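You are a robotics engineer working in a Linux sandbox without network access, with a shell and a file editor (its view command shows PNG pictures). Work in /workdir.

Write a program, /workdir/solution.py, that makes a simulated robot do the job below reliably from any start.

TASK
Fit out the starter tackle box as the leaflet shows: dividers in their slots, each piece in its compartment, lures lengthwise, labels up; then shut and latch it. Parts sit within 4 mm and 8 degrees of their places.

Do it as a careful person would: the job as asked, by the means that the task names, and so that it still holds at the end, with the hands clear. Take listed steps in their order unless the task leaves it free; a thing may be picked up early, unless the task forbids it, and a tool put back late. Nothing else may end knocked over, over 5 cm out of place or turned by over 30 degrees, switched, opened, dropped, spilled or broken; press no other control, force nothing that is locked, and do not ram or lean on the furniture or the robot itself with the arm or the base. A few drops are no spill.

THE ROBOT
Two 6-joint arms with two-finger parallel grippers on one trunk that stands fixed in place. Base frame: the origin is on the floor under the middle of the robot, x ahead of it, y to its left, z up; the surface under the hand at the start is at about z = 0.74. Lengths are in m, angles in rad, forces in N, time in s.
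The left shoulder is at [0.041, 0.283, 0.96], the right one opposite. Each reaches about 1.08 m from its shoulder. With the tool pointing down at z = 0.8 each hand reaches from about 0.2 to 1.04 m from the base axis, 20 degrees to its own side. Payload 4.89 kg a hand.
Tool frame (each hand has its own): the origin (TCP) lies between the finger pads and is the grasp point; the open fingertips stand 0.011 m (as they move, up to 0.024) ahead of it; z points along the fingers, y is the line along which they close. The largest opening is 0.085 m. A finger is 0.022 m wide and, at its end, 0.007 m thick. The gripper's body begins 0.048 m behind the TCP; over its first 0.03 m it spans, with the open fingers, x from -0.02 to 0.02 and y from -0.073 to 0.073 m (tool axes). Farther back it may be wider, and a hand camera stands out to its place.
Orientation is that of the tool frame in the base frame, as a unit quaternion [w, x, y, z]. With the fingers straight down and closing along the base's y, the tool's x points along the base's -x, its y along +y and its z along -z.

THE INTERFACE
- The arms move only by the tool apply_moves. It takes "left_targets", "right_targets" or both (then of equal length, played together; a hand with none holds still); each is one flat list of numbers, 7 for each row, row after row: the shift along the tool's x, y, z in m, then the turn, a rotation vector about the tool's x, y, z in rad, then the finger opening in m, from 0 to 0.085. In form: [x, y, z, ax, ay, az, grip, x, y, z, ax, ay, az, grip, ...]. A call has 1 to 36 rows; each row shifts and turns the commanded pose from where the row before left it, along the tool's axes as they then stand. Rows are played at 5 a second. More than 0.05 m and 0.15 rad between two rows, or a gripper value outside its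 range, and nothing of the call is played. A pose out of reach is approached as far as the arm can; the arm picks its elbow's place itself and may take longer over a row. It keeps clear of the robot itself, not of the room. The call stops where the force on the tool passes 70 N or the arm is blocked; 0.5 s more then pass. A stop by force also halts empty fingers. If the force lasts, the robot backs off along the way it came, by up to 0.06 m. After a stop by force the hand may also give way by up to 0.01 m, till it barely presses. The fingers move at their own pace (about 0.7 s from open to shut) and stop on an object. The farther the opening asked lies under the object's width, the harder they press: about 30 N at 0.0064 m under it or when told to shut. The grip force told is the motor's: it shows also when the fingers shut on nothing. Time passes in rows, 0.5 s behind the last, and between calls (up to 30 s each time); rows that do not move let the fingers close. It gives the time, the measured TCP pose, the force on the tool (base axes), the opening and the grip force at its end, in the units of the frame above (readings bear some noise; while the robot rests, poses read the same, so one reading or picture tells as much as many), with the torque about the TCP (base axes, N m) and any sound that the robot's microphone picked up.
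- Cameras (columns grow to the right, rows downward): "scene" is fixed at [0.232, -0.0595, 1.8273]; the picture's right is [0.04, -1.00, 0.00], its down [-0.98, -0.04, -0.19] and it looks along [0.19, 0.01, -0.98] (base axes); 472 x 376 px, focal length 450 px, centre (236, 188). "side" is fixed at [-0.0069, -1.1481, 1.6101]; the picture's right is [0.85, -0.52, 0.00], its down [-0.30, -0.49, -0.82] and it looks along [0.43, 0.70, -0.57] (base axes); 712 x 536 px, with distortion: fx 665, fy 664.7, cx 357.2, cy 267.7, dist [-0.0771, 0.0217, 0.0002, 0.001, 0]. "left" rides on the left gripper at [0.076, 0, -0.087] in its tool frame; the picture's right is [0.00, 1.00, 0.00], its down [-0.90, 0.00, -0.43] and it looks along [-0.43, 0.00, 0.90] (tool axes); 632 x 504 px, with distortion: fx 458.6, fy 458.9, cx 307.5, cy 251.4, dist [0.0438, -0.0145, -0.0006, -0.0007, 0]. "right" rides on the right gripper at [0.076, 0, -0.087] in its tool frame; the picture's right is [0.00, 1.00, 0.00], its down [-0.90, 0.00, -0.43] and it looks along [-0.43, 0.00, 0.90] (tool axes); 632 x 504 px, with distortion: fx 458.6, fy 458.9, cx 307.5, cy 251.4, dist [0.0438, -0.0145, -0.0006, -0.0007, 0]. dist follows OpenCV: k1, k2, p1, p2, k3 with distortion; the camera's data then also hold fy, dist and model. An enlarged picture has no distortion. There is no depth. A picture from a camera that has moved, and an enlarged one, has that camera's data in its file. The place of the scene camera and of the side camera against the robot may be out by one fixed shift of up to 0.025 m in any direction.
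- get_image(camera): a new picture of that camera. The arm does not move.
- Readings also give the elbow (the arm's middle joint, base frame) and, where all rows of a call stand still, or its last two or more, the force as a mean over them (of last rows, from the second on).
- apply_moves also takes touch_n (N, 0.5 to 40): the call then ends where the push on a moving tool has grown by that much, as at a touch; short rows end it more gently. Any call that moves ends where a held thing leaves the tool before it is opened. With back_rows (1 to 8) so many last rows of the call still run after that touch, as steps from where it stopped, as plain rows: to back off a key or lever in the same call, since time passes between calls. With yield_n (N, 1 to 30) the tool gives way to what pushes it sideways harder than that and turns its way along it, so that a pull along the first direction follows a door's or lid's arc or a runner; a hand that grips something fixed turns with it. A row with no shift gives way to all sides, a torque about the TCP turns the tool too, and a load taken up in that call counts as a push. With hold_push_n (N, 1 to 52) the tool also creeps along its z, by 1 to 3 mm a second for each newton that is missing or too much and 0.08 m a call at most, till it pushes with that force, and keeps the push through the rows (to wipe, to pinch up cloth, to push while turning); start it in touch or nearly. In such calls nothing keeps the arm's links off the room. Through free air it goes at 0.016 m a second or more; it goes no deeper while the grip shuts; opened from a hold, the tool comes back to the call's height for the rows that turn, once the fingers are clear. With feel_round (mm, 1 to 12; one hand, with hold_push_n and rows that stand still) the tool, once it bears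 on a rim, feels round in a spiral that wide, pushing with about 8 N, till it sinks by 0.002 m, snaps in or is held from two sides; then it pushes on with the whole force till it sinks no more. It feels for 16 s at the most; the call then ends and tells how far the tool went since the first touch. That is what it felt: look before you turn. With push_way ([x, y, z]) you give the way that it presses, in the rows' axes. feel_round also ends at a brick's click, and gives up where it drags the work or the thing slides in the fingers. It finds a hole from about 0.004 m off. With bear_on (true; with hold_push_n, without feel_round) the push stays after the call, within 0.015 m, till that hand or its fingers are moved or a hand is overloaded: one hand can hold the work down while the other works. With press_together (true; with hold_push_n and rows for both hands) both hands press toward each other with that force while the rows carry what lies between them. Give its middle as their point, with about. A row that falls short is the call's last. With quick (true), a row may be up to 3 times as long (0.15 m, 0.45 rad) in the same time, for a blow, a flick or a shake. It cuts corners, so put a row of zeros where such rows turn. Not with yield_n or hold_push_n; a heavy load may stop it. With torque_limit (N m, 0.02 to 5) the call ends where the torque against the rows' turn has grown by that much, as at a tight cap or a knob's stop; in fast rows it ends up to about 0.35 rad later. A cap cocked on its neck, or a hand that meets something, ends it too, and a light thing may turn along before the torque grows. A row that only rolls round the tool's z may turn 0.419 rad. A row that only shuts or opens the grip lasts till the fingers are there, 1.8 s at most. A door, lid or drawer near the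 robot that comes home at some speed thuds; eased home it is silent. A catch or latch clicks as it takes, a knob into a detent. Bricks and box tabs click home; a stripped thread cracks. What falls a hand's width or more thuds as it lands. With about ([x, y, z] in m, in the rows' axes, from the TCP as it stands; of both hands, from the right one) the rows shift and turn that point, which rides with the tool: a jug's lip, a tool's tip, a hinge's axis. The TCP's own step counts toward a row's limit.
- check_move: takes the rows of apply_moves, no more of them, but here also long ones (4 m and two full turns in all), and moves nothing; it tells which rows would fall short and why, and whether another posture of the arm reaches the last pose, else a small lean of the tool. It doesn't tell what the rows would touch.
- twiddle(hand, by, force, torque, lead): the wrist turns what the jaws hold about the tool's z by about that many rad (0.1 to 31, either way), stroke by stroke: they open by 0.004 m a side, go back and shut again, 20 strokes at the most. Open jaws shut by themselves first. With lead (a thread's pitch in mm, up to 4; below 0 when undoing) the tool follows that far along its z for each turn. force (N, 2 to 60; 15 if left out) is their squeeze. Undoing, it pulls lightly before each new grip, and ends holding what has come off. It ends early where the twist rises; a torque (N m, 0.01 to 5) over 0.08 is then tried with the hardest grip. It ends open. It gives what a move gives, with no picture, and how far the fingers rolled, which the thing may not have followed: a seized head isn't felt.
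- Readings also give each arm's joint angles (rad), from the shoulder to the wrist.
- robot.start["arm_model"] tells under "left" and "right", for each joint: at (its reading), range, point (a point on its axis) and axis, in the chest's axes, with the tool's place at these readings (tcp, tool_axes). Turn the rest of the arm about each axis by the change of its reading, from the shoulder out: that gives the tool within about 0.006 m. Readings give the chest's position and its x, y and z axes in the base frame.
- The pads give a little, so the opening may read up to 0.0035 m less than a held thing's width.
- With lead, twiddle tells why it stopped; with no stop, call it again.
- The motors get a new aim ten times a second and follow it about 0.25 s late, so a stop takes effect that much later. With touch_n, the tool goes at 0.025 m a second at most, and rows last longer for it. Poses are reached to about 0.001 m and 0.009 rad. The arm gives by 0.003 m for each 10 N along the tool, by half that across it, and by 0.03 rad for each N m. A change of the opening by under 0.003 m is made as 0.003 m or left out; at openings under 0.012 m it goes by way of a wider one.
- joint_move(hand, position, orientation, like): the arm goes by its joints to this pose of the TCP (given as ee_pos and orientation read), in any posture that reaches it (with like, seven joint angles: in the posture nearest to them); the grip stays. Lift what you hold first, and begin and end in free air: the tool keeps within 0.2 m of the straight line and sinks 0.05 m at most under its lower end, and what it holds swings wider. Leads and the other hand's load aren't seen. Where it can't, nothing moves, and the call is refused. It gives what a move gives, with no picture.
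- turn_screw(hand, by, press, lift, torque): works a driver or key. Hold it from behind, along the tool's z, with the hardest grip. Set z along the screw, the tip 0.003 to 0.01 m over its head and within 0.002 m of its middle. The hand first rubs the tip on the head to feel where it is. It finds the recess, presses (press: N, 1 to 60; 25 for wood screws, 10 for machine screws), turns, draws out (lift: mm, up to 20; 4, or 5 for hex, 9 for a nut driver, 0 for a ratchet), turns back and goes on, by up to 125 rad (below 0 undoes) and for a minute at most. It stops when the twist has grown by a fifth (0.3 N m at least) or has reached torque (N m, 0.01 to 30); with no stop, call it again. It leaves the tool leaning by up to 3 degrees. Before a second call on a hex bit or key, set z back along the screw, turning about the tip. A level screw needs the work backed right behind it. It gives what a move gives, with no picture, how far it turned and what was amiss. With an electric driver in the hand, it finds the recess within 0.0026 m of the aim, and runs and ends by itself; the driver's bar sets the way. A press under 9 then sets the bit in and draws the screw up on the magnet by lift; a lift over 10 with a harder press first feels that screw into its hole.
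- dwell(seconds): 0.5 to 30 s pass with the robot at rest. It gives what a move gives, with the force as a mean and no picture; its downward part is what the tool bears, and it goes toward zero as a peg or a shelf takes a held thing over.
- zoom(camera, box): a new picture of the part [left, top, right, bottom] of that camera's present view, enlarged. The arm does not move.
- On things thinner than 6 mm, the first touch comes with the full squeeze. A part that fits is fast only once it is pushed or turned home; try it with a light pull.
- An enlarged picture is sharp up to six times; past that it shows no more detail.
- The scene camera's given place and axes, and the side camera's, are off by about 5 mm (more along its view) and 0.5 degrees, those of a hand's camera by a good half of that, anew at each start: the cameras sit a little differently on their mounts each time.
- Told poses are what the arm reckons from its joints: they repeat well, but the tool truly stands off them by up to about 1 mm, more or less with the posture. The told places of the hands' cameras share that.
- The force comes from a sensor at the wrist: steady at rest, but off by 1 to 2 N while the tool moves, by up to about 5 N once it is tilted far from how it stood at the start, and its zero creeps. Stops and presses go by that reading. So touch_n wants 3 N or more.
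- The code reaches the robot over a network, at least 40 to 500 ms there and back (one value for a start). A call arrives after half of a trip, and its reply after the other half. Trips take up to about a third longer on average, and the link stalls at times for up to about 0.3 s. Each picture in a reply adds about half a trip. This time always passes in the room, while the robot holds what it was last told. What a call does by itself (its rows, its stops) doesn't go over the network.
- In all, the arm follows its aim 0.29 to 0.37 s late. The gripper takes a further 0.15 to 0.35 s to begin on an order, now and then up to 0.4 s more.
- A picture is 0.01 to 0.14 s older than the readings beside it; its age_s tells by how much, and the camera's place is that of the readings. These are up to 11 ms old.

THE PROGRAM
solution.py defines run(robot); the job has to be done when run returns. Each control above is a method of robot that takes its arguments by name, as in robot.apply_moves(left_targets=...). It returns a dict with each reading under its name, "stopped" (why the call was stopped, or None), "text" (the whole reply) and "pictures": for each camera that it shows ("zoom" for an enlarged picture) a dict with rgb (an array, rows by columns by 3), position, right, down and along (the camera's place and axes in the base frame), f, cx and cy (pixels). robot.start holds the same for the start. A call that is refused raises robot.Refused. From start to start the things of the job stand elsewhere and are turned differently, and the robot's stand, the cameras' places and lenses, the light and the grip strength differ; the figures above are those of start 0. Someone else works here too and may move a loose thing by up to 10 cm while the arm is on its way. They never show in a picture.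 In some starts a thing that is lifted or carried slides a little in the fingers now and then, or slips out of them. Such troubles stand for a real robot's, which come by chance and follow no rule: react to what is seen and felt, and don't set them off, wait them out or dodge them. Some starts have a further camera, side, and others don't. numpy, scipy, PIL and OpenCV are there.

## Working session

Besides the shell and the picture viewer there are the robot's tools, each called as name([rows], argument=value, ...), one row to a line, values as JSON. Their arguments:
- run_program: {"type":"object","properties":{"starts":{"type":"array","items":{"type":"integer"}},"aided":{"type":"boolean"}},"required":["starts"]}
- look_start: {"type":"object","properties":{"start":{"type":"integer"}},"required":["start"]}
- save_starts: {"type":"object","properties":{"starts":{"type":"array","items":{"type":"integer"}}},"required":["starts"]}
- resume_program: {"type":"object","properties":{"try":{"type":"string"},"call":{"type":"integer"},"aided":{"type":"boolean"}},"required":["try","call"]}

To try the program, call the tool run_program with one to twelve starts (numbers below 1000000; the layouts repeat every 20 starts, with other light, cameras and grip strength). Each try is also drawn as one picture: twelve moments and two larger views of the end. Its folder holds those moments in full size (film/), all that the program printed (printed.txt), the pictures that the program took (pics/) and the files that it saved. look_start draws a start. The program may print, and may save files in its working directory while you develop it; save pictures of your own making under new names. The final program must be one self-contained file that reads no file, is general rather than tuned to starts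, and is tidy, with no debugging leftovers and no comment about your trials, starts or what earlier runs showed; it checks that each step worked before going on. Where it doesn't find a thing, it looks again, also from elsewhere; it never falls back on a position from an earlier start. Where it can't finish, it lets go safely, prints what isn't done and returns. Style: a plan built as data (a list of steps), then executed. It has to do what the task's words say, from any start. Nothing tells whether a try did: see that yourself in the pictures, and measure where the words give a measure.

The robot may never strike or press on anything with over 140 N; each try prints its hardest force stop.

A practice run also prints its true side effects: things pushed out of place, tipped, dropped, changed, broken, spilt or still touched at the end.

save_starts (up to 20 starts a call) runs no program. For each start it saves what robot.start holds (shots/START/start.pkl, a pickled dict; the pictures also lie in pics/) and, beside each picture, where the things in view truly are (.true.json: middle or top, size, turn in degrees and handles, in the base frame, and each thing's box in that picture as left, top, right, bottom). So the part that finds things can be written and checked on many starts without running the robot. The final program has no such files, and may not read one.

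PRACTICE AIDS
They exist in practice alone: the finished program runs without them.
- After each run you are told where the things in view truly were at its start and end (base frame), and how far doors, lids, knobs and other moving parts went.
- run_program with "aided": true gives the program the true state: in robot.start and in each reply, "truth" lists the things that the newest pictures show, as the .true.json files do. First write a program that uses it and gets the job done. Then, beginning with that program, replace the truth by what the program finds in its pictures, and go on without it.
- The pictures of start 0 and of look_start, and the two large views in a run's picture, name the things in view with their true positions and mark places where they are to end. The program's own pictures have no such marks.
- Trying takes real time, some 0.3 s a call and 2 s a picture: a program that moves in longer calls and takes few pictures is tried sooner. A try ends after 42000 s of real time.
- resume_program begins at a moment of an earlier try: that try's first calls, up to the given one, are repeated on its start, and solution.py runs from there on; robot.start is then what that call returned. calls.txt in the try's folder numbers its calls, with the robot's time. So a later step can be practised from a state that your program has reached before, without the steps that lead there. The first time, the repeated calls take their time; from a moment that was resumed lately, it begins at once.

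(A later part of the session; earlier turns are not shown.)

```bash
cd /workdir; cat src/40_bench.py
```

```text
# ---------------------------------------------------------------- looking

class Bench:
    """What is known of the table, and the ways of looking at it. Parts that are `fallen`
    may lie any way up."""

    def __init__(self, robot):
        self.robot, self.arms = robot, Arms(robot)
        self.fix = {hand: np.zeros(6) for hand in HANDS}
        self.wood = dict.fromkeys(HANDS)
        self.table = self.leaflet = self.box = self.rack = self.bar = None
        self.lid, self.fork = LID_OPEN, None
        self.parts, self.seen, self.last_seen, self.overview = dict(PARTS), {}, {}, {}
        self.fallen, self.searches = set(), Counter()

    def blocks(self, *left_out, lid=None):
        """Everything that the arms have to keep clear of."""
        blocks = room_blocks(self.table[0].xy[0] - self.table[1][0]) + leaflet_blocks(self.leaflet)
        blocks += box_blocks(self.box, self.lid if lid is None else lid)
        blocks += [upright_block("rack", frame, [*-half, 0], [*half, RACK_TOP])
                   for frame, half in ((self.rack, RACK_HALF), (self.bar, BAR_HALF)) if frame]
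        blocks += [part_block(name, frame) for name, frame in self.seen.items()
                   if name in self.fallen or not self.in_box(frame)]
        return [block for block in blocks if block.name not in left_out]

    def solids(self, *left_out, lid=None):
        """The same, with the box open: its walls and what is in it."""
        inside = [part_block(name, frame) for name, frame in self.seen.items() if name not in left_out]
        return self.blocks("box", *left_out, *self.seen, lid=lid) + wall_blocks(self.box) + inside

    def in_box(self, frame):
        return bool(self.box.covers(frame.origin, BOX_HALF))

    def in_rack(self, frame):
        return bool(self.rack and self.rack.covers(frame.origin, RACK_HALF))

    def ground(self, frame):
        """How high over the table a thing lies at that place."""
        return RACK_TOP if self.in_rack(frame) else FLOOR if self.in_box(frame) else 0.0

    def place(self, name):
        u, v, yaw = PLACES[name]
        return self.box.shifted(u, v, yaw, FLOOR)

    def lose(self, name, frame, fallen=False):
        self.seen.pop(name, None)
        self.last_seen[name] = frame
        if fallen:
            self.fallen.add(name)

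    # ------------------------------------------------------------ getting about

    def go(self, hand, goal, grip=None, rest=2, near=0.02):
        """Takes a clear way to the goal; if there is none from here, it parks and sets the fingers first."""
        def way_to(tool):
            return self.arms.route(hand, tool, self.blocks(), max(self.arms.gap(hand), grip or 0))

        way = way_to(goal)
        if way is None:
            self.arms.travel(hand, way_to(PARK[hand]), grip, 4, near)
            way = way_to(goal)
        self.arms.travel(hand, way, grip, rest, near)

    def park(self, hand):
        busy = self.fork and self.fork.hand == hand
        if not busy and np.linalg.norm((self.arms.aim[hand] - PARK[hand])[:3]) > 0.02:
            self.go(hand, PARK[hand], rest=0)

    def first_clear(self, hand, poses, opening=None):
        """The first of the poses that the hand can get to, if any."""
        blocks = self.blocks()
        return next((tool for tool in poses if self.arms.clearance(hand, tool, blocks, opening)[0] > 0.003
                     and self.arms.route(hand, tool, blocks, opening)), None)

    def free_hands(self, point):
        """The hands that don't hold the lid, the nearer one first."""
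        hands = [hand for hand in HANDS if not (self.fork and self.fork.hand == hand)]
        return sorted(hands, key=lambda hand: np.linalg.norm(self.arms.aim[hand][:3] - point))

    # ------------------------------------------------------------ taking pictures

    def picture(self, hand):
        arms = self.arms
        return Picture(self.robot.get_image(camera=hand)["pictures"][hand], arms.measured(hand),
                       arms.gap(hand), self.fix[hand], arms.load[hand], self.wood[hand])

    def in_sight(self, point, tool):
        """Whether the camera sees the point past the leaflet and the open lid."""
        camera = tool[:3] + tool_axes(tool) @ CAMERA_AT
        line = np.c_[point + np.linspace(0.2, 1, 20)[:, None] * (camera - point), np.full(20, 0.015)]
        return all(gap_to_block(line, block) > 0 for block in self.blocks()
                   if block.name == "leaflet" or (block.name == "lid" and self.lid))

    def view(self, point, distance, pitch=0.3, turn_by=0.0, hand=None, yaw=None):
        """A picture of a point from the clear side that is nearest to `turn_by` off `yaw`,
        or else off the hand's own yaw."""
        for hand in [hand] if hand else self.free_hands(point):
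            self.park(other_hand(hand))
            grip = None if self.arms.holds(hand) else 0.085
            swings = [way * (turn_by + more) for more in (0, 0.5, 1, 1.6, 2.4, 3.1) for way in (1, -1)]
            heading = self.arms.aim[hand][5] if yaw is None else yaw
            views = (looking_at(point, distance + farther, heading + swing, max(pitch, slant))
                     for farther, slant in ((0, 0), (0.03, 0.45), (0.08, 0.7), (0.1, 0.95)) for swing in swings)
            tool = self.first_clear(hand, (tool for tool in views if self.in_sight(point, tool)), opening=grip)
            if tool is not None:
                self.go(hand, tool, grip=grip, near=0.1)
                return self.picture(hand)
        raise Trouble("there is no place to look from")

    def views_of(self, point, distance, pitch, yaws):
        return [self.view(point, distance, pitch, yaw=yaw) for yaw in yaws]

    def views_of_table(self):
        """Each hand's pictures of its half of the table."""
        arms, pictures = self.arms, {hand: [] for hand in HANDS}
        for hand in HANDS if self.box else ():
            self.park(hand)
        for x, *sides, lean in SURVEY:
            paths = {}
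            for hand, y in zip(HANDS, sides):
                goal = unwound(hand, pose([x, y, SURVEY_HEIGHT], 0, (lean, 0)))
                risen = moved(arms.aim[hand], [0, 0, SURVEY_HEIGHT - arms.aim[hand][2]])
                paths[hand] = between([arms.aim[hand], risen, goal])
            arms.play(paths, dict.fromkeys(HANDS, 0.085), rest=1)
            for hand in HANDS:
                pictures[hand].append(self.picture(hand))
        return pictures

    def views_under_lid(self):
        return self.views_of(self.box.world([0, 0.17, 0]), 0.32, 0.8, self.box.yaw - ALL_ROUND[:7:3])

    def mask(self, pictures, *names):
        """Masks out the leaflet, the lid and the things named."""
        for picture, block in product(pictures, self.solids()):
            if block.name in ("leaflet", "lid", *names):
                picture.cover(block, 0.003 if block.name in DIVIDERS else 0.006)
        return pictures

    def hidden(self, picture, points):
        """Which points the rack or the box's walls hide from a picture."""
        def channel(spots):
            return np.round(self.box.local(spots)[..., 1] / CHANNELS["back"] + 2) * self.box.covers(spots, BOX_HALF)

        height = points[..., 2] - TABLE
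        behind_rack = self.rack.covers(picture.slide(points, TABLE + RACK_TOP), RACK_HALF - 0.001)
        behind_wall = channel(points) != channel(picture.slide(points, TABLE + RIM))
        return (behind_rack & (height < RACK_TOP - 0.002)) | (behind_wall & (height < RIM))

    def chart(self, pictures):
        """A plan of the table top, to look for things that have no known place."""
        for picture in self.mask(pictures, "latch", *DIVIDERS):
            picture.cover(upright_block("hinge", self.box, [-0.115, *HINGE], [0.115, *HINGE + 0.01]), 0.004)
        chart = Chart(pictures, self.table[0].xy, self.table[1] + 0.03)
        chart.wanted = self.table[0].covers(chart.points, self.table[1] - 0.01)
        for name, frame in self.seen.items():
            if name in PIECES:
                chart.rule_out(frame, footprint(name) + 0.008)
        return chart

    # ------------------------------------------------------------ the first look round

    def survey(self):
        """Finds the table, the leaflet and the box, and learns how each camera sees the table's wood."""
        self.overview = self.views_of_table()
        chart = Chart(sum(self.overview.values(), []), step=0.004)
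        (leaflet, leaflet_score), (box, box_score) = find_leaflet(chart), find_box(chart)
        if leaflet_score < 0.2 or box_score < 0.5:
            raise Trouble("the box or its leaflet is not in sight")
        self.table, self.leaflet, self.box = find_table(chart), leaflet, box
        top = self.table[0].world(grid(*self.table[1] - 0.03, 0.01, 0))
        for hand, pictures in self.overview.items():
            samples = [picture.sample(top) for picture in self.mask(pictures)]
            self.wood[hand] = table_colour(np.concatenate([logs[free] for logs, free in samples]))
            for picture in pictures:
                picture.balance(self.wood[hand])

    def take_stock(self):
        """Notes where the parts are."""
        pictures = sum(self.overview.values(), [])
        self.note(self.chart(pictures))
        if self.rack is None or len(self.seen) < len(PARTS):
            self.note(self.chart(pictures + self.views_under_lid()))
        if self.rack is None:
            self.overview = self.views_of_table()
            raise Trouble("the rack is not in sight")

    def note(self, chart):
        """Notes the things that the chart shows and that have no known place yet."""
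        if self.rack is None:
            rack, score = find_wooden(chart, RACK_HALF)
            if score > 0.2:
                self.rack = rack
                self.seen.update({name: rack.shifted((k - 2.5) * RACK_PITCH, 0, np.pi / 2, RACK_FLOOR)
                                  for k, name in enumerate(DIVIDERS)})
        for name, part in PIECES.items():
            frame, score = (None, 0) if name in self.seen else find_part(chart, part)
            if score > 0.3:
                showing = [picture for picture in chart.pictures if picture.sample(frame.origin[None])[1][0]]
                if part.kind == "lure" and showing:
                    frame, _ = fit_upright(showing, part, frame, 0.012)
                self.seen[name] = frame
                chart.rule_out(frame, footprint(name) + 0.008)
        if self.rack and self.bar is None:
            chart.rule_out(self.rack, RACK_HALF + 0.04)
            bar, score = find_wooden(chart, BAR_HALF)
            self.bar = bar if score > 0.3 else None

    def calibrate(self, hand):
        self.park(other_hand(hand))
        views = [pose(self.box.world([*-0.02 * unit(yaw), 0.15]), self.box.yaw + yaw)
                 for yaw in np.arange(4) * np.pi / 2]
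        views = sorted((unwound(hand, view) for view in views), key=lambda view: view[5])
        views.insert(2, moved(views[1], spin(views[1][5]) @ [0, 0.05, 0.10]))
        pictures = []
        for view in views:
            view = self.first_clear(hand, [view, moved(view, [0, 0, 0.04])])
            if view is not None:
                self.go(hand, view, grip=0.085)
                pictures.append(self.picture(hand))
        fix, box, agreeing = calibrate(pictures, self.box)
        if agreeing < 0.7:
            self.seek_box(hand)
            raise Trouble(f"the {hand} camera's views of the box do not agree")
        self.fix[hand], self.box = fix, box
        for picture in self.overview[hand]:
            picture.correct(fix)

    # ------------------------------------------------------------ keeping track of box and rack

    def take_along(self, is_inside, start, end):
        """Moves the parts in the box, or in the rack, from one frame to another."""
        for name, frame in self.seen.items():
            if is_inside(frame):
                self.seen[name] = frame.carried(start, end)

    def move_box(self, box):
        self.take_along(self.in_box, self.box, box)
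        self.box = box

    def move_rack(self, rack):
        self.take_along(self.in_rack, self.rack, rack)
        self.rack = rack

    def seek_rack(self):
        """Finds the rack anew in case it has been moved."""
        chart = Chart([self.view(self.rack.origin, 0.46, 0.1)], self.rack.xy, (0.25, 0.25))
        rack, score = find_wooden(chart, RACK_HALF)
        if score > 0.3 and np.linalg.norm(rack.xy - self.rack.xy) > 0.012:
            self.move_rack(rack.shifted(0, 0, np.pi * (np.cos(rack.yaw - self.rack.yaw) < 0)))

    def follow_box(self, picture, reach=0.005):
        """Updates the box's pose from a picture, if that shows it near where it was."""
        box = fit_box(picture, self.box, reach) if self.lid else fit_shut_box(picture, self.box, reach)
        if box:
            self.move_box(box)
        return box is not None

    def seek_box(self, hand):
        """Finds the box roughly after it has been moved."""
        chart = Chart([self.view(self.box.origin, 0.46, 0.1, hand=hand)], self.box.xy, (0.3, 0.3))
        box, score = find_box(chart, self.box.yaw + np.arange(-1, 1, 0.03))
        if score > 0.5:
            self.move_box(box)

    def check_box(self, hand, reach=0.005):
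        """Updates the box's pose, from where the hand is if it can; gives the picture that shows it."""
        picture = self.picture(hand)
        return picture if self.follow_box(picture, reach) else self.look_at_box(hand)

    def look_at_box(self, hand=None):
        """Finds the box anew from above; gives the picture that shows it."""
        for attempt in range(4):
            from_latch = None if self.lid else self.box.yaw + np.pi / 2
            picture = self.view(self.box.world([0, -0.01, 0]), 0.28, 0.3, 0.6 * (attempt % 2), hand, from_latch)
            if self.follow_box(picture, 0.012) and self.follow_box(picture, 0.003):
                return picture
            if attempt == 1:
                self.seek_box(hand)
        raise Trouble("the box does not look as it should")

    # ------------------------------------------------------------ keeping track of the parts

    def locate(self, name, pictures, frame, reach):
        """Notes a part's pose if the pictures show it upright near `frame`."""
        part = self.parts[name]
        found = recognise(pictures, shaded(part) if name in PIECES and self.in_box(frame) else part, frame, reach)
        if found and name in DIVIDERS and name not in self.last_seen:
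            self.move_rack(self.rack.carried(frame, found))
        if found:
            self.seen[name] = found
        return found is not None

    def examine_upright(self, name, frame):
        part, pictures = self.parts[name], []
        for turn_by in (0.0, 1.6, 1.6):
            pictures.append(self.view(centre_of(part, frame), 0.25, 0.1, turn_by))
            if self.in_box(frame) and not self.follow_box(pictures[-1]):
                self.look_at_box()
            enough = part.kind == "tin" or len(pictures) > 1
            if enough and self.locate(name, pictures[-2:], frame, 0.014):
                return True
        return False

    def examine_all_round(self, name, frame):
        if self.in_box(frame):
            self.look_at_box()
        pictures = self.views_of(frame.origin, 0.24, 0.3 if self.in_box(frame) else 0.6, frame.yaw + ALL_ROUND[1::3])
        for picture in pictures:
            picture.hides = self.hidden
        if name in PIECES:
            solids = self.solids("leaflet", "lid", "latch")
            self.parts[name], found = fit_fallen(self.mask(pictures), self.parts[name], frame, solids, self.ground)
        else:
            lump = carve(self.mask(pictures, "latch", *DIVIDERS), GLARING, frame)
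            found = len(lump) > 100 and fit_divider(pictures, lump, self.ground(Frame(*lump.mean(0)[:2], 0)))
        if found:
            self.seen[name] = found
        return bool(found)

    def examine(self, name, frame):
        """Looks closely at a place from several sides, and notes the part if it is there."""
        frame = Frame(*frame.xy, frame.yaw, self.ground(frame))
        if name in DIVIDERS or name in self.fallen:
            return self.examine_all_round(name, frame)
        return self.examine_upright(name, frame)

    def pick_out(self, name, pictures):
        """Examines the likeliest places for a part in the pictures until it is found."""
        chart, looks = self.chart(pictures), [PARTS[name]]
        if name in self.fallen and PARTS[name].kind == "tin":
            looks += [PARTS[name]._replace(colours=(colour,)) for colour in ("white", "dark")]
        for _ in range(3):
            frame, score = max((find_part(chart, look) for look in looks), key=lambda match: match[1])
            if score < 0.25:
                break
            if self.examine(name, frame):
                return True
            chart.rule_out(frame, footprint(name) + 0.008)
        return False

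    def search(self, name):
        """Finds a part that is not where it was: near that place first, then everywhere."""
        self.searches[name] += 1
        last = self.last_seen.get(name)
        halves = [self.box.shifted(u, 0) for u in (-0.055, 0.055)] * (name in self.fallen and name in PIECES)
        if last:
            near = [last] + [half for half in halves if np.linalg.norm(half.xy - last.xy) < 0.2]
            if any(self.examine(name, frame) for frame in near):
                return
            if self.pick_out(name, self.views_of(last.origin, 0.38, 0.15, ALL_ROUND[:4:3])):
                return
        if not (self.pick_out(name, sum(self.views_of_table().values(), []))
                or self.pick_out(name, self.views_under_lid())):
            self.fallen.add(name)
            raise Trouble(f"the {name} is nowhere to be seen")
```

```bash
cd /workdir; cat src/44_job.py; cat src/50_plan.py
```

```text
# ---------------------------------------------------------------- picking parts up

class Picking(LidWork):
    """`grasp` tells what a hand holds, and `load` how that was picked. `misses` lists the
    grasps and checks that have failed on parts as they lie now; `rolls` counts how often
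    a lure has been rolled onto its side."""

    def __init__(self, robot):
        super().__init__(robot)
        self.grasp = self.load = None
        self.misses, self.rolls = [], Counter()

    def ways(self, name):
        return ways_to_hold(self.parts[name], self.seen[name])

    def over(self, grasp, rise):
        """A pose on the way out from a grasp: straight off the part first, then straight up."""
        shape, frame = self.ways(grasp.name)[grasp.way]
        off = rise if shape.kind == "divider" else min(rise, shape.depth + 0.004)
        tool = grasp_pose(shape, frame, grasp.turn, grasp.lean)
        return unwound(grasp.hand, moved(tool, off * frame.axes[:, 2] + (rise - off) * UP))

    # ------------------------------------------------------------ choosing a grasp

    def room(self, hand, poses, blocks, opening, partner=None):
        """How clear the hand is in all the poses, of things and of its own limits."""
        partner = PARK[other_hand(hand)] if partner is None else partner
        gap = self.arms.clearance(hand, poses, blocks, opening, partner).min()
        return min(gap, 0.02, 0.13 * arm_shape(hand, poses)[0].min())

    def partner(self, grasp):
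        """Where the other hand is during a grasp."""
        return fork_track(self.box, grasp.fork, [grasp.lid])[0][0] if grasp.fork else PARK[other_hand(grasp.hand)]

    def gets_to(self, grasp):
        """Whether there is a way to a grasp from the hand's parking place."""
        return bool(self.arms.route(grasp.hand, self.over(grasp, HOVER), self.blocks(lid=grasp.lid),
                                    self.opening(grasp), self.partner(grasp), PARK[grasp.hand]))

    def grips_wall(self, tool, opening):
        """Whether a wall of the box is between the fingertips."""
        span = np.outer(np.linspace(-0.5, 0.5, 40), [0, opening, 0]) + [0, 0, finger_tip(opening) - 0.004]
        return gap_to_blocks(tool[:3] + span @ tool_axes(tool).T, wall_blocks(self.box)) < 0

    def grasp_room(self, grasp, opening=None):
        """How clear the hand is on its way down to a part, by default with the least opening.
        There is none at all if the part would be lifted against something, or a wall be gripped."""
        name, hand, frame = grasp.name, grasp.hand, self.seen[grasp.name]
        opening, partner = opening or self.openings(grasp)[-1], self.partner(grasp)
        poses = np.array([self.over(grasp, rise) for rise in (0, 0.035, HOVER)])
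        rising = placed(load_shape(PARTS[name], frame, poses[0]), stacked(poses[0], *np.linspace(0.01, HOVER, 5)))
        overhead = [block for block in self.blocks(lid=grasp.lid) if block.name in ("lid", "leaflet")]
        if min(gap_to_block(rising, block).min() for block in overhead) < 0.002:
            return -1.0
        if self.box.covers(frame.origin, BOX_HALF + 0.03) and self.grips_wall(poses[0], opening):
            return -1.0
        # Beside a wall of the box the fingers may pass more closely.
        if self.box.covers(frame.origin, BOX_HALF + 0.01):
            return 0.002 + self.room(hand, poses, self.solids(name, "table", lid=grasp.lid), opening, partner)
        left_out = name, "table", "rack" if self.in_rack(frame) else None
        return self.room(hand, poses, self.blocks(*left_out, lid=grasp.lid), opening, partner)

    def openings(self, grasp):
        """Openings for the way down to a part, from the usual one to the least."""
        shape, frame = self.ways(grasp.name)[grasp.way]
        return np.linspace(open_width(shape), shape.width + (0.004 if self.in_box(frame) else 0.008), 4)

    def opening(self, grasp):
        """The widest opening that leaves ample room, or nearly as much as the least one does."""
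        wanted = min(0.009, self.grasp_room(grasp) - 0.001)
        return next(opening for opening in self.openings(grasp) if self.grasp_room(grasp, opening) >= wanted)

    def release_rooms(self, grasp):
        """How clear the hand is over the part's place, for each turn that it may have there."""
        part, rooms = PARTS[grasp.name], {}
        blocks = self.blocks(grasp.name, "table", "box", "latch", lid=LID_OPEN)
        for turn_by in place_turns(part, grasp.turn, grasp.lean):
            tool = grasp_pose(part, self.place(grasp.name), turn_by, grasp.lean)
            rooms[turn_by] = self.room(grasp.hand, stacked(tool, 0.025, 0.05, 0.11), blocks, release_width(part))
        return rooms

    def placing_grasps(self, name):
        """The grasps with which a part can be put into its place, and their merits."""
        options = []
        for hand, lean in product(HANDS, LEANS):
            grasps = [Grasp(name, hand, turn_by, lean) for turn_by in grasp_turns(PARTS[name])]
            rooms = [max(self.release_rooms(grasp).values(), default=0) for grasp in grasps[:2]]
            options += [(room - 0.07 * abs(lean), grasp) for grasp, room in zip(grasps, cycle(rooms)) if room > 0.002]
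        return options

    def best_grasp(self, options, least_room):
        """The best option with that much room, if any; the other hand holds the lid away if it must."""
        for angle in (None, *np.radians([60, 45, 30])):
            grasps = options
            if angle:
                forks = {hand: self.forks([other_hand(hand)], angle)[:4] for hand in HANDS}
                grasps = [(merit, grasp._replace(fork=fork, lid=angle))
                          for merit, grasp in options for fork in forks[grasp.hand]]
            rated = [(self.grasp_room(grasp), merit, grasp) for merit, grasp in grasps]
            rated.sort(key=lambda entry: -entry[0] - entry[1])
            for grasp in [grasp for room, _, grasp in rated if room > least_room][:8]:
                if self.gets_to(grasp):
                    return grasp
        return None

    def passing_grasps(self, name, able):
        """The grasps that merely lift a part, and their merits; the hands `able` can place it."""
        options = []
        for way, (shape, frame) in enumerate(self.ways(name)):
            merit = -0.02 * way - 0.12 * abs(frame.axes[2, 1])
            for hand, lean, turn_by in product(HANDS, LEANS, grasp_turns(shape)):
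                placer = hand if shape.remedy == SET_ASIDE else other_hand(hand)
                grasp = Grasp(name, hand, turn_by, lean, way)
                options.append((merit + 0.04 * (placer in able) - 0.07 * abs(lean), grasp))
        return options

    def choose_grasp(self, name, least_rooms):
        """A grasp that takes a part to its place, or else one that only lifts it; else None."""
        shape, frame = self.ways(name)[0]
        placing = self.placing_grasps(name)
        passing = self.passing_grasps(name, {grasp.hand for _, grasp in placing})
        for options, least_room in product((passing,) if shape.remedy else (placing, passing), least_rooms):
            options = [(merit - 0.01 * frame.xy[1] * mirror(grasp.hand)[1] - 0.02 * self.misses.count(grasp[:5]), grasp)
                       for merit, grasp in options]
            grasp = self.best_grasp(options, least_room)
            if grasp:
                return grasp
        return None

    # ------------------------------------------------------------ taking hold

    def aim_at(self, grasp, reach):
        """Corrects the pose of an upright part from where the hand is, unless the box's walls
        are in the way. One that has fallen, or been searched for twice, need not show from here."""
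        name, before = grasp.name, self.seen[grasp.name]
        if not before.upright or self.in_box(before):
            return
        excused = name in self.fallen or self.searches[name] > 1
        if not self.locate(name, [self.picture(grasp.hand)], before, reach) and not excused:
            self.arms.line(grasp.hand, self.over(grasp, HOVER))
            if name in DIVIDERS and name not in self.last_seen:
                self.seek_rack()
            self.lose(name, self.seen[name])
            raise Trouble(f"the {name} is no longer where it was")
        if abs(wrap(self.seen[name].yaw - before.yaw)) > 0.5 and PARTS[name].kind == "lure":
            raise Trouble(f"the {name} lies the other way round")

    def close_in(self, grasp):
        """Brings the open fingers to just over a part. A divider shows best from the side."""
        hand, (shape, frame) = grasp.hand, self.ways(grasp.name)[grasp.way]
        down, offsets = self.over(grasp, 0), product((-0.03, 0), (0.03, -0.03)) if shape.kind == "divider" else ()
        lookout = self.first_clear(hand, [moved(down, tool_axes(down) @ [*offset, -HOVER]) for offset in offsets])
        self.go(hand, self.over(grasp, HOVER) if lookout is None else lookout, grip=self.opening(grasp))
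        self.aim_at(grasp, 0.014)
        top = max(shape.height + 0.006, (RIM + 0.004 - frame.level) * self.in_box(frame), 0.015)
        above = top - tip_height(shape)
        self.arms.line(hand, self.over(grasp, 0.05), self.over(grasp, above), rest=2)
        if shape.kind != "divider":
            self.aim_at(grasp, 0.005)
            self.arms.line(hand, self.over(grasp, above))

    def take_hold(self, grasp, shape):
        """Lowers the fingers round a part and shuts them; tells whether they are on it."""
        arms, hand, down = self.arms, grasp.hand, self.over(grasp, 0)
        opening, slack = arms.grip[hand], 0.006 if shape.kind in ("plate", "wheel", "pinch") else 0.002
        stopped = arms.line(hand, self.over(grasp, shape.depth + 0.004), down, step=0.005, touch_n=4)
        if stopped and arms.aim[hand][2] > down[2] + slack:
            return False
        arms.set_grip(hand, shut_width(shape))
        if arms.holds(hand) and arms.gap(hand) < shape.width + 0.004:
            return True
        arms.set_grip(hand, opening)
        return False

    def lift_free(self, grasp, shape, unloaded):
        """Lifts a part a little. If the force tells that the box comes along, it sets that down again."""
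        arms, hand, off = self.arms, grasp.hand, self.over(grasp, shape.depth + 0.004)
        arms.line(hand, off, self.over(grasp, 0.025), step=0.008)
        if shape.kind != "ball" and self.in_box(self.seen[grasp.name]) and arms.weigh(hand) > unloaded + BOX_LIFT:
            arms.line(hand, off, self.over(grasp, 0), step=0.005, touch_n=8)
            arms.set_grip(hand, self.opening(grasp))
            return False
        return True

    def pick(self, grasp):
        arms, name, hand = self.arms, grasp.name, grasp.hand
        self.lay_lid_back()
        if grasp.fork:
            self.hold_lid(grasp.lid, grasp.fork)
        self.park(other_hand(hand))
        self.close_in(grasp)
        (shape, _), frame, unloaded = self.ways(name)[grasp.way], self.seen[name], arms.weigh(hand)
        held, tool = self.take_hold(grasp, shape), arms.measured(hand)
        held = held and self.lift_free(grasp, shape, unloaded)
        arms.line(hand, self.over(grasp, HOVER), step=0.02 if arms.holds(hand) else 0.012, rest=1)
        if held and arms.holds(hand):
            self.lose(name, frame)
            # In the box a divider shows too little to be held exactly enough for its slot.
            roughly = shape.kind == "divider" and self.in_box(frame)
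            self.take_load(grasp, Load(shape._replace(remedy=SET_ASIDE) if roughly else shape, frame, tool))
            self.lay_lid_back()
            return
        if shape.remedy or not held:
            self.misses.append(grasp[:5])
        # A divider that slips in the rack most likely stands there still.
        in_slot = held and name in DIVIDERS and frame.upright and self.in_rack(frame)
        self.lose(name, frame, fallen=not in_slot)
        if in_slot:
            self.seen[name] = frame
        raise Trouble(f"the {name} has not come along" if held else f"the fingers missed the {name}")

    def forget_misses(self, name):
        self.misses = [miss for miss in self.misses if miss[0] != name]

    def take_load(self, grasp, load):
        self.grasp, self.load = grasp, load
        self.arms.load[grasp.hand] = load_shape(PARTS[grasp.name], load.frame, load.tool)

    def forget_load(self):
        self.arms.load[self.grasp.hand] = NO_LOAD
        self.forget_misses(self.grasp.name)
        self.grasp = self.load = None

    def check_load(self):
        """Notes it if the part is no longer between the fingers."""
        if self.grasp and not self.arms.holds(self.grasp.hand):
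            name, hand = self.grasp[:2]
            below = Frame(*self.arms.aim[hand][:2], self.arms.aim[hand][5])
            self.lose(name, below.shifted(0, 0, 0, self.ground(below)), fallen=True)
            self.forget_load()
            raise Trouble(f"the {name} has slipped out")

    def free_spots(self):
        """Places on the table that are well clear of everything, from its middle outward."""
        points = self.table[0].world(grid(*self.table[1] - 0.07, 0.03, 0.02)).reshape(-1, 3)
        points = points[gap_to_blocks(points[:, None], self.blocks("table")) > 0.075]
        return sorted(points[:, :2], key=lambda point: np.hypot(point[0] - 0.5, point[1]))[:60]

    def set_aside(self):
        """Sets the held part down on a free spot, and sees how it has come to lie."""
        (name, hand, turn_by, lean), shape = self.grasp[:4], self.load.shape
        self.park(other_hand(hand))
        for spot, yaw in product(self.free_spots(), ALL_ROUND[::3]):
            frame = Frame(*spot, yaw)
            above, _, down = poses = stacked(unwound(hand, grasp_pose(shape, frame, turn_by, lean)), 0.06, 0.03, 0)
            room = self.room(hand, poses, self.blocks("table"), release_width(shape))
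            if room > 0.015 and self.first_clear(hand, [above]) is not None:
                self.go(hand, above)
                self.check_load()
                self.arms.line(hand, down, step=0.005, touch_n=4)
                self.arms.set_grip(hand, release_width(shape))
                self.forget_load()
                self.arms.rise(hand, 0.05, step=0.012)
                self.fallen.discard(name)
                self.lose(name, frame, fallen=bool(shape.remedy))
                self.examine(name, frame)
                return
        raise Trouble(f"there is no free spot for the {name}")

    # ------------------------------------------------------------ turning a fallen part up

    def choose_meeting(self, point):
        """The other hand's grasp, and the poses of both hands as it takes the held part over at a point."""
        name, giver = self.grasp[:2]
        part, taker, blocks = PARTS[name], other_hand(giver), self.blocks()
        options = [(merit, grasp) for merit, grasp in self.placing_grasps(name) if grasp.hand == taker]
        lean = max(options)[1].lean if options else 0
        best = (0.004, None)
        for frame in meeting_frames(part, taker, point):
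            give = unwound(giver, carried(self.load.tool, self.load.frame, frame))
            poses = between([PARK[giver], give, backed(give, 0.06)], 0.03, 0.1)
            giving = self.room(giver, poses, blocks, self.arms.gap(giver))
            for turn_by in grasp_turns(part) if giving > best[0] else ():
                take = grasp_pose(part, frame, turn_by, lean)
                poses = np.array([backed(take, distance) for distance in (0, 0.04, 0.08)])
                taking = self.room(taker, poses, blocks, open_width(part), give)
                merit = min(giving, taking) - 0.0005 * (np.hypot(*give[3:5]) ** 2 + np.hypot(*take[3:5]) ** 2)
                if merit > best[0]:
                    best = merit, (Grasp(name, taker, turn_by, lean), frame, give, take)
        return best[1]

    def see_held_divider(self, frame):
        """Where the divider between the two hands truly is."""
        pictures = [self.picture(hand) for hand in HANDS]
        found = polish(pictures, GLARING, fit_part(pictures, GLARING, frame, LOOSE)[0], LOOSE)
        return found if rating_of(pictures, GLARING, found) > 0.45 else frame

    def hand_over(self):
        """The other hand takes the held part by its top, if the hands can meet."""
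        arms, (name, giver) = self.arms, self.grasp[:2]
        arms.load[giver] = NO_LOAD
        self.load = self.load._replace(shape=self.load.shape._replace(remedy=SET_ASIDE))
        meeting = next(filter(None, map(self.choose_meeting, MEETINGS)), None)
        if meeting is None:
            return
        grasp, frame, give, take = meeting
        part, taker = PARTS[name], grasp.hand
        self.park(taker)
        self.go(giver, give)
        self.go(taker, backed(take, 0.08), grip=open_width(part))
        self.check_load()
        if part is DIVIDER:
            frame = self.see_held_divider(frame)
        take = grasp_pose(part, frame, grasp.turn, grasp.lean)
        take[5] = arms.aim[taker][5] + wrap(take[5] - arms.aim[taker][5])
        arms.line(taker, backed(take, 0.06))
        if arms.line(taker, backed(take, 0.025), step=0.012) or arms.line(taker, take, step=0.005, touch_n=4):
            arms.line(taker, backed(take, 0.08), step=0.012)
            raise Trouble(f"the {taker} hand met something beside the {name}")
        arms.set_grip(taker, shut_width(part))
        if not arms.holds(taker):
            arms.line(taker, backed(take, 0.08), step=0.012)
            raise Trouble(f"the {taker} hand has not got the {name}")
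        arms.set_grip(giver, min(0.085, arms.gap(giver) + 0.02))
        arms.line(giver, backed(arms.aim[giver], 0.06), step=0.012)
        # A tin is not held exactly enough now to go straight into its compartment.
        self.take_load(grasp, Load(part if name in DIVIDERS else part._replace(remedy=SET_ASIDE), frame, take))
        self.park(giver)


# ---------------------------------------------------------------- the plan

def slot(channel, number):
    return SLOTS[number], CHANNELS[channel], np.pi / 2


def compartment(channel, left, right):
    """The middle between two slots; 0 and 5 are the side walls."""
    ends = {0: WALL - BOX_HALF[0] - 0.001, **SLOTS, 5: BOX_HALF[0] - WALL + 0.001}
    return (ends[left] + ends[right]) / 2, CHANNELS[channel], 0.0


PLACES = {
    "divider 1": slot("back", 1), "divider 2": slot("back", 4),
    "divider 3": slot("middle", 1), "divider 4": slot("middle", 3),
    "divider 5": slot("front", 2), "divider 6": slot("front", 4),
    "leader spool": compartment("back", 0, 1), "split shot tin": compartment("back", 4, 5),
    "bead jar": compartment("middle", 0, 1), "hook tin": compartment("front", 4, 5),
    "popper": compartment("back", 1, 4), "green crankbait": compartment("middle", 3, 5),
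    "purple crankbait": compartment("front", 0, 2),
    "bobber": compartment("middle", 1, 3), "sinker": compartment("front", 2, 4),
}

Step = namedtuple("Step", "action arguments", defaults=[()])
TRIES, ROUNDS = 9, 3
# No step is begun after this many seconds.
PATIENCE = 5000

# Stage after stage; within a stage the order is free, so a step that fails comes again later.
PLAN = [
    [Step("survey")],
    [Step("calibrate", (hand,)) for hand in HANDS],
    [Step("take_stock")],
    [Step("stow", (name,)) for name in DIVIDERS],
    [Step("stow", (name,)) for name in PLACES if name in PIECES],
    [Step("restore_dividers")],
    # Stowing a piece that is in its place only checks it once more.
    [Step("stow", (name,)) for name in reversed(PLACES) if name in PIECES],
    [Step("shut_lid")],
    [Step("latch")],
]


def describe(step):
    return " ".join([step.action.replace("_", " "), *step.arguments])


def run(robot):
    job = Job(robot)
    for number, steps in enumerate(PLAN):
        for _ in range(ROUNDS):
            steps = [step for step in steps if not job.attempt(step)]
        if steps:
            undone = dict.fromkeys(map(describe, sum(PLAN[number + 1:], steps)))
            print("Not done:", ", ".join(undone))
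            return
    job.let_go()
    print("The box is fitted out, shut and latched.")
```

```bash
cd /workdir; cat src/46_job.py
```

```text
# ---------------------------------------------------------------- putting parts down

class Job(Picking):
    """Takes the parts to their places."""

    digging = False

    def over_place(self, turn_by, rise):
        name, hand, _, lean = self.grasp[:4]
        return unwound(hand, moved(grasp_pose(self.load.shape, self.place(name), turn_by, lean), [0, 0, rise]))

    def sight_divider(self, picture, turn_by):
        """Notes from a picture how far off its middle the fingers hold the divider."""
        place = self.place(self.grasp.name)
        centred = grasp_pose(DIVIDER, place, turn_by, self.grasp.lean)
        offset = foot_offset(picture, place.carried(tool_frame(centred), tool_frame(picture.tool)))
        self.load = self.load._replace(shape=DIVIDER._replace(hold=-offset))

    def bring_over_place(self, rise):
        """Carries the held part to over its place; gives the hand's turn against the place."""
        arms, hand = self.arms, self.grasp.hand
        self.park(other_hand(hand))
        rooms = self.release_rooms(self.grasp)
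        goals = {turn_by: self.over_place(turn_by, rise) for turn_by in rooms if rooms[turn_by] > 0}
        for turn_by in sorted(goals, key=lambda key: 0.001 * abs(goals[key][5] - arms.aim[hand][5]) - rooms[key]):
            if arms.route(hand, goals[turn_by], self.blocks()):
                self.go(hand, goals[turn_by])
                picture = self.check_box(hand)
                if self.grasp.name in DIVIDERS:
                    self.sight_divider(picture, turn_by)
                if np.linalg.norm(self.over_place(turn_by, rise) - arms.aim[hand]) > 0.03:
                    self.go(hand, self.over_place(turn_by, rise))
                return turn_by
        name = self.grasp.name
        self.set_aside()
        raise Trouble(f"the {hand} hand cannot take the {name} to its place")

    def thread_divider(self, turn_by):
        """Brings the held divider's foot into its slot, feeling round if it stands on the ribs.
        Tells whether it has gone in."""
        arms, hand, threaded = self.arms, self.grasp.hand, self.over_place(turn_by, 0.023)
        stopped = arms.line(hand, threaded, step=0.0015, touch_n=9)
        self.check_load()
        return not stopped or arms.feel_in(hand) or arms.aim[hand][2] < threaded[2] - 0.01

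    def put(self):
        """Lowers the held part into its place and lets go once it is down."""
        arms, (name, hand, _, lean) = self.arms, self.grasp[:4]
        part = PARTS[name]
        above, drop = RIM + 0.006 - FLOOR, drop_height(part, lean)
        turn_by = self.bring_over_place(above + 0.052)
        arms.line(hand, self.over_place(turn_by, above), step=0.025, rest=2)
        self.check_load()
        down = self.over_place(turn_by, drop - 0.0003)
        entered = part is not DIVIDER or self.thread_divider(turn_by)
        if entered:
            arms.line(hand, np.r_[arms.aim[hand][:2], down[2:]], step=0.004, touch_n=9 if part is DIVIDER else 5)
        self.check_load()
        short = (arms.measured(hand) - down)[2]
        # A divider that is well in its slot is pressed home later; pulled, it might lift the box.
        if not entered or short > (0.026 if part is DIVIDER else 0.009):
            arms.rise(hand, above + 0.03 - drop - short, step=0.007)
            self.set_aside()
            raise Trouble(f"the {name} does not go into its place")
        arms.set_grip(hand, release_width(part))
        self.forget_load()
        self.fallen.discard(name)
        self.seen[name] = self.place(name)
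        arms.rise(hand, max(above - drop - 0.002, 0.01), step=0.007)
        arms.rise(hand, 0.05, rest=2)

    # ------------------------------------------------------------ checking and putting right

    def touch_down(self, name, points, yaws, opening, shift=(0, 0, 0)):
        """Lowers the fingers onto a part till they touch, at the first of the points from which
        they can go on by `shift`. Gives the hand, and how far over the point it stopped."""
        blocks = self.solids(name, "table")
        for hand in self.free_hands(points[0]):
            self.park(other_hand(hand))
            for lean, point in product(LEANS, points):
                tools = [unwound(hand, fingertip_pose(point, yaw, lean)) for yaw in yaws]
                for tool in sorted(tools, key=lambda tool: abs(tool[5] - self.arms.aim[hand][5])):
                    above = moved(tool, [0, 0, max(TABLE + RIM - point[2], 0) + 0.04])
                    track = np.r_[[above, tool], between([tool, moved(tool, shift)], 0.008)]
                    if (self.room(hand, track, blocks, opening, self.arms.aim[other_hand(hand)]) > 0.002
                            and self.first_clear(hand, [above], opening=opening) is not None):
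                        self.arms.set_grip(hand, opening)
                        self.go(hand, above, rest=1)
                        if not self.arms.line(hand, moved(tool, [0, 0, 0.003]), step=0.004, touch_n=3):
                            self.arms.line(hand, moved(tool, [0, 0, -0.005]), step=0.001, touch_n=3)
                        return hand, (self.arms.measured(hand) - tool)[2]
        raise Trouble(f"no fingertip can get onto the {name}")

    def press_divider(self, name):
        """Presses a divider home if it stands proud; tells whether its top is just under the rim."""
        place, opening = self.place(name), release_width(DIVIDER)
        beside = place.world([0, opening / 2 + 0.0035, DIVIDER.height])
        hand, height = self.touch_down(name, [beside], place.yaw + ALL_ROUND[::6], opening)
        if 0.002 < height < 0.028:
            before = self.arms.measured(hand)[2]
            self.arms.rise(hand, -height, step=0.002, touch_n=15)
            height += self.arms.measured(hand)[2] - before
        self.arms.rise(hand, 0.04)
        return abs(height) < 0.003

    def shows_in_slot(self, name, yaw):
        picture = self.view(self.place(name).world([0, 0, DIVIDER.height]), 0.24, 0.5, yaw=yaw)
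        self.follow_box(picture)
        return slot_error(picture, self.place(name)) < 0.0022

    def check_divider(self, name):
        """A divider is home if it feels level with the rim and, from a side, shows in its slot."""
        self.fallen.discard(name)
        hand = self.free_hands(self.box.origin)[0]
        self.check_box(hand, 0.009)
        sides = sorted(self.box.yaw + ALL_ROUND[::6], key=lambda yaw: abs(wrap(yaw - self.arms.aim[hand][5])))
        if not (self.press_divider(name) and any(self.shows_in_slot(name, yaw) for yaw in sides)):
            self.misses.append((name, "check"))
            self.lose(name, self.place(name), fallen=True)
            raise Trouble(f"the {name} does not stand in its slot")
        self.seen[name] = self.place(name)

    def misfit(self, name):
        """The shift that would bring a part to its place, and the turn that lays a lure lengthwise."""
        frame, place = self.seen[name], self.place(name)
        return np.r_[place.xy - frame.xy, 0], wrap(2 * (place.yaw - frame.yaw)) / 2 * (PARTS[name].kind == "lure")

    def near_place(self, name):
        frame, reach = self.seen[name], 0.024 if name in PIECES else 0.0025
        down = frame.level < (0.01 if name in PIECES else RIM / 2)
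        return frame.upright and down and np.linalg.norm(self.misfit(name)[0]) < reach

    def drag(self, name, shift, turn_by):
        """Turns a part with the fingertips and draws it along. A ball rolls half as far as
        they go, and soon out from under them."""
        arms, part, frame = self.arms, self.parts[name], self.seen[name]
        top, way = summit(part, frame), shift / (np.linalg.norm(shift) + 1e-9)
        swing = (spin(turn_by) - np.eye(3)) @ (top - centre_of(part, frame))
        if part.kind == "ball":
            shift = 1.7 * way * min(np.linalg.norm(shift), 0.008)
        points = [top + ahead * way for ahead in (0.002, 0.005, 0.008)]
        hand, _ = self.touch_down(name, points, self.box.yaw + ALL_ROUND[::3], 0.002, swing + shift)
        pressed = moved(arms.aim[hand], [0, 0, -0.0012])
        turned = pressed + np.r_[swing, 0, 0, turn_by]
        arms.line(hand, pressed, turned, moved(turned, shift), step=0.001, swing=0.03)
        arms.rise(hand, 0.01, step=0.003)
        arms.rise(hand, 0.04)

    def finger_room(self, name, frame):
        """The most room that the fingers would have round a part if it lay so."""
        lying, self.seen[name] = self.seen[name], frame
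        room = max(self.grasp_room(grasp) for _, grasp in self.passing_grasps(name, HANDS) if not grasp.lean)
        self.seen[name] = lying
        return room

    def ways_out(self, name):
        """The shifts and turns that take a part away from what is close round it, the best first.
        In the box they lead along its channel to where the fingers have room."""
        part, frame, blocks = self.parts[name], self.seen[name], self.solids(name, "table")
        turning, in_box = part.kind in ("lure", "divider"), self.in_box(frame)

        def after(change):
            return changed(part, frame, np.r_[change[:2], 0, 0, 0, change[2] * turning])

        def crowding(change):
            points = inside(part, after(change)) if name in DIVIDERS else after(change).world(surface(part))
            gaps = np.array([gap_to_blocks(points, [block]) for block in blocks])
            off_table = abs(self.table[0].local(points.mean(0))[:2]) - self.table[1] + 0.06
            return np.r_[np.exp(-gaps / 0.02), 50 * np.maximum(off_table, 0), change * [4, 4, 0.1]]

        def is_free(change):
            return gap_to_blocks(inside(part, after(change), 0.93 if in_box else 0.8), blocks) > 0

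        def cost(change):
            return np.linalg.norm(crowding(change))

        def merit(change):
            return min(self.finger_room(name, after(change)), 0.01) - 0.05 * np.linalg.norm(change - middle)

        middle = least_squares(crowding, np.zeros(3), x_scale=[0.01, 0.01, 0.2]).x
        if not in_box:
            aims = [middle, *(0.08 * np.r_[way, 0] for way in unit(self.box.yaw + ALL_ROUND))]
            rays = [takewhile(is_free, np.linspace(0, aim, 21)[1:]) for aim in aims]
            return sorted((min([np.zeros(3), *ray], key=cost) for ray in rays), key=cost)
        steps = np.outer(np.arange(1, 16), 0.003 * self.box.axes[:, 0])
        change = max([middle, *takewhile(is_free, middle + steps), *takewhile(is_free, middle - steps)], key=merit)
        hemmed_in = name in DIVIDERS and self.neighbour(name) and self.finger_room(name, after(change)) < 0.0005
        return [] if hemmed_in else [change]

    def draw_clear(self, name, changes, fork):
        """Draws a part by the first of the changes that the fingertips can make; tells whether there was one."""
        self.lay_lid_back()
        if fork:
            self.hold_lid(LID_AWAY, fork)
        return any(self.tried(f"draw the {name} clear", self.drag, name, np.r_[change[:2], 0], change[2])
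                   for change in changes)

    def make_room(self, name):
        """Draws a part to where the fingers have room. Behind the box, one hand holds the lid away if it must."""
        frame, forks = self.seen[name], [None]
        changes = [change for change in self.ways_out(name) if np.linalg.norm(change * [1, 1, 0.03]) > 0.003]
        if self.box.shifted(0, 0.2).covers(frame.origin, BOX_HALF + [0.06, 0.015]):
            holders = HANDS if frame.xy[1] < self.box.xy[1] else HANDS[::-1]
            forks += [fork for hand in holders for fork in self.forks([hand], LID_AWAY)[:1]]
        if not (changes and any(self.draw_clear(name, changes, fork) for fork in forks)):
            raise Trouble("there is none to gain")
        self.forget_misses(name)
        self.lose(name, frame, fallen=True)

    def missing_dividers(self):
        return [name for name in DIVIDERS if not (name in self.seen and self.near_place(name))]

    def restore_dividers(self):
        for name in self.missing_dividers():
            self.stow(name)

    def take_out(self, name):
        """Takes a part out of the box and sets it on the table."""
        if self.grasp is None:
            if name not in self.seen:
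                self.search(name)
            if not self.in_box(self.seen[name]):
                return
            self.take_up(name)
        if self.load.shape.remedy == HAND_OVER:
            self.hand_over()
        self.set_aside()

    def neighbour(self, name):
        """The seated divider next to a part in its channel, if there is one and no other is out."""
        spot = self.box.local(centre_of(PARTS[name], self.seen[name]))[:2]
        seated = set() if self.digging else set(DIVIDERS) - {name, *self.missing_dividers()}
        near = [other for other in seated if (abs(spot - PLACES[other][:2]) < [0.07, 0.031]).all()]
        return min(near, key=lambda other: abs(spot[0] - PLACES[other][0]), default=None)

    def dig_out(self, name, divider):
        """Gets a part out of a compartment that leaves the fingers no room, by taking a
        divider out for that while."""
        self.digging = True
        self.forget_misses(name)
        if self.attempt(Step("take_out", (divider,))):
            toward_slot = np.r_[self.place(divider).xy - self.seen[name].xy, 0]
            self.tried(f"draw the {name} clear", self.drag, name, 0.55 * toward_slot, 0.0)
            self.lose(name, self.seen[name], fallen=True)
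            self.attempt(Step("take_out", (name,)))
        self.attempt(Step("stow", (divider,)))
        self.digging = False

    def take_up(self, name):
        """Picks a part, making room round it if the fingers need that."""
        stubborn = sum(miss[0] == name for miss in self.misses) > 1
        grasp = None if stubborn else self.choose_grasp(name, (0.004, 0.0005))
        if grasp is None and self.searches[name]:
            movable = name in PIECES or not self.seen[name].upright
            if movable and self.tried(f"make room round the {name}", self.make_room, name):
                raise Trouble(f"the {name} had to be drawn clear")
            grasp = self.choose_grasp(name, (0.0005, -0.004))
            if (stubborn or grasp is None or name in DIVIDERS) and self.neighbour(name):
                self.dig_out(name, self.neighbour(name))
                raise Trouble(f"a divider had to come out for the {name}")
        if grasp is None:
            self.lose(name, self.seen[name])
            raise Trouble(f"no hand can take the {name} where it seems to be")
        self.pick(grasp)

    def holds_rolled_lure(self):
        """A lure that does not lie on its side is narrower between the fingers."""
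        name, hand = self.grasp[:2]
        return PARTS[name].kind == "lure" and self.arms.gap(hand) < PARTS[name].width - 0.004 and self.rolls[name] < 2

    def roll_flat(self):
        """Sets the held lure down and rolls it onto its side: off its hooks, or off its back."""
        name, hand = self.grasp[:2]
        on_back = self.arms.gap(hand) < PARTS[name].height + 0.001
        self.rolls[name] += 1
        self.set_aside()
        if name in self.seen:
            off_hooks = np.sign(self.parts[name].axis) * self.seen[name].axes[:, 1]
            self.drag(name, off_hooks * (-0.018 if on_back else 0.0085), 0.0)
            self.lose(name, self.seen[name], fallen=on_back)

    def check_piece(self, name):
        """Looks at a piece in its compartment, and brings it to the middle, or nearly so if it resists."""
        self.fallen.discard(name)
        for tolerance in (0.002, 0.0022, 0.0026, 0.003, 0.003):
            self.lose(name, self.seen[name])
            if not (self.examine(name, self.last_seen[name]) and self.near_place(name)):
                self.lose(name, self.place(name), fallen=True)
                break
            shift, turn_by = self.misfit(name)
            if np.linalg.norm(shift) < tolerance and abs(turn_by) < 0.1:
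                return
            grasp = self.best_grasp(self.placing_grasps(name), 0.002) if PARTS[name].kind == "ball" else None
            if grasp:
                self.pick(grasp)
                self.put()
            else:
                self.drag(name, shift, turn_by)
            self.seen[name] = self.place(name)
        raise Trouble(f"the {name} does not sit in its place")

    def stow(self, name):
        """Takes a part from wherever it is to its place."""
        if self.grasp is None:
            if name not in self.seen:
                self.search(name)
            if not self.near_place(name) or self.misses.count((name, "check")) > 1:
                self.take_up(name)
        if self.grasp and self.load.shape.remedy == HAND_OVER:
            self.hand_over()
        if self.grasp and self.load.shape.remedy:
            self.set_aside()
            raise Trouble(f"the {name} has to be taken up anew")
        if self.grasp and self.holds_rolled_lure():
            self.roll_flat()
            raise Trouble(f"the {name} had to be rolled onto its side")
        if self.grasp:
            self.put()
        (self.check_piece if name in PIECES else self.check_divider)(name)

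    # ------------------------------------------------------------ carrying out a step

    def tried(self, what, action, *arguments):
        """Runs an action; if it fails, prints why. Tells whether it worked."""
        try:
            action(*arguments)
            return True
        except Exception as trouble:
            print(f"{what}: {trouble}")
            return False

    def carry_out(self, step):
        self.check_load()
        self.lay_lid_back()
        getattr(self, step.action)(*step.arguments)

    def attempt(self, step):
        """Carries out a step, trying again after trouble; tells whether it is done."""
        for _ in range(TRIES):
            if self.arms.reading["time"] < PATIENCE and self.tried(describe(step), self.carry_out, step):
                return True
        self.let_go()
        return False

    def let_go(self):
        """Lays the lid back, sets down what is held and takes the hands away."""
        self.tried("let go", self.check_load)
        self.tried("let go", self.lay_lid_back)
        if self.grasp:
            self.tried("let go", self.set_aside)
        for hand in HANDS if self.box else ():
            self.tried("let go", self.park, hand)
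```

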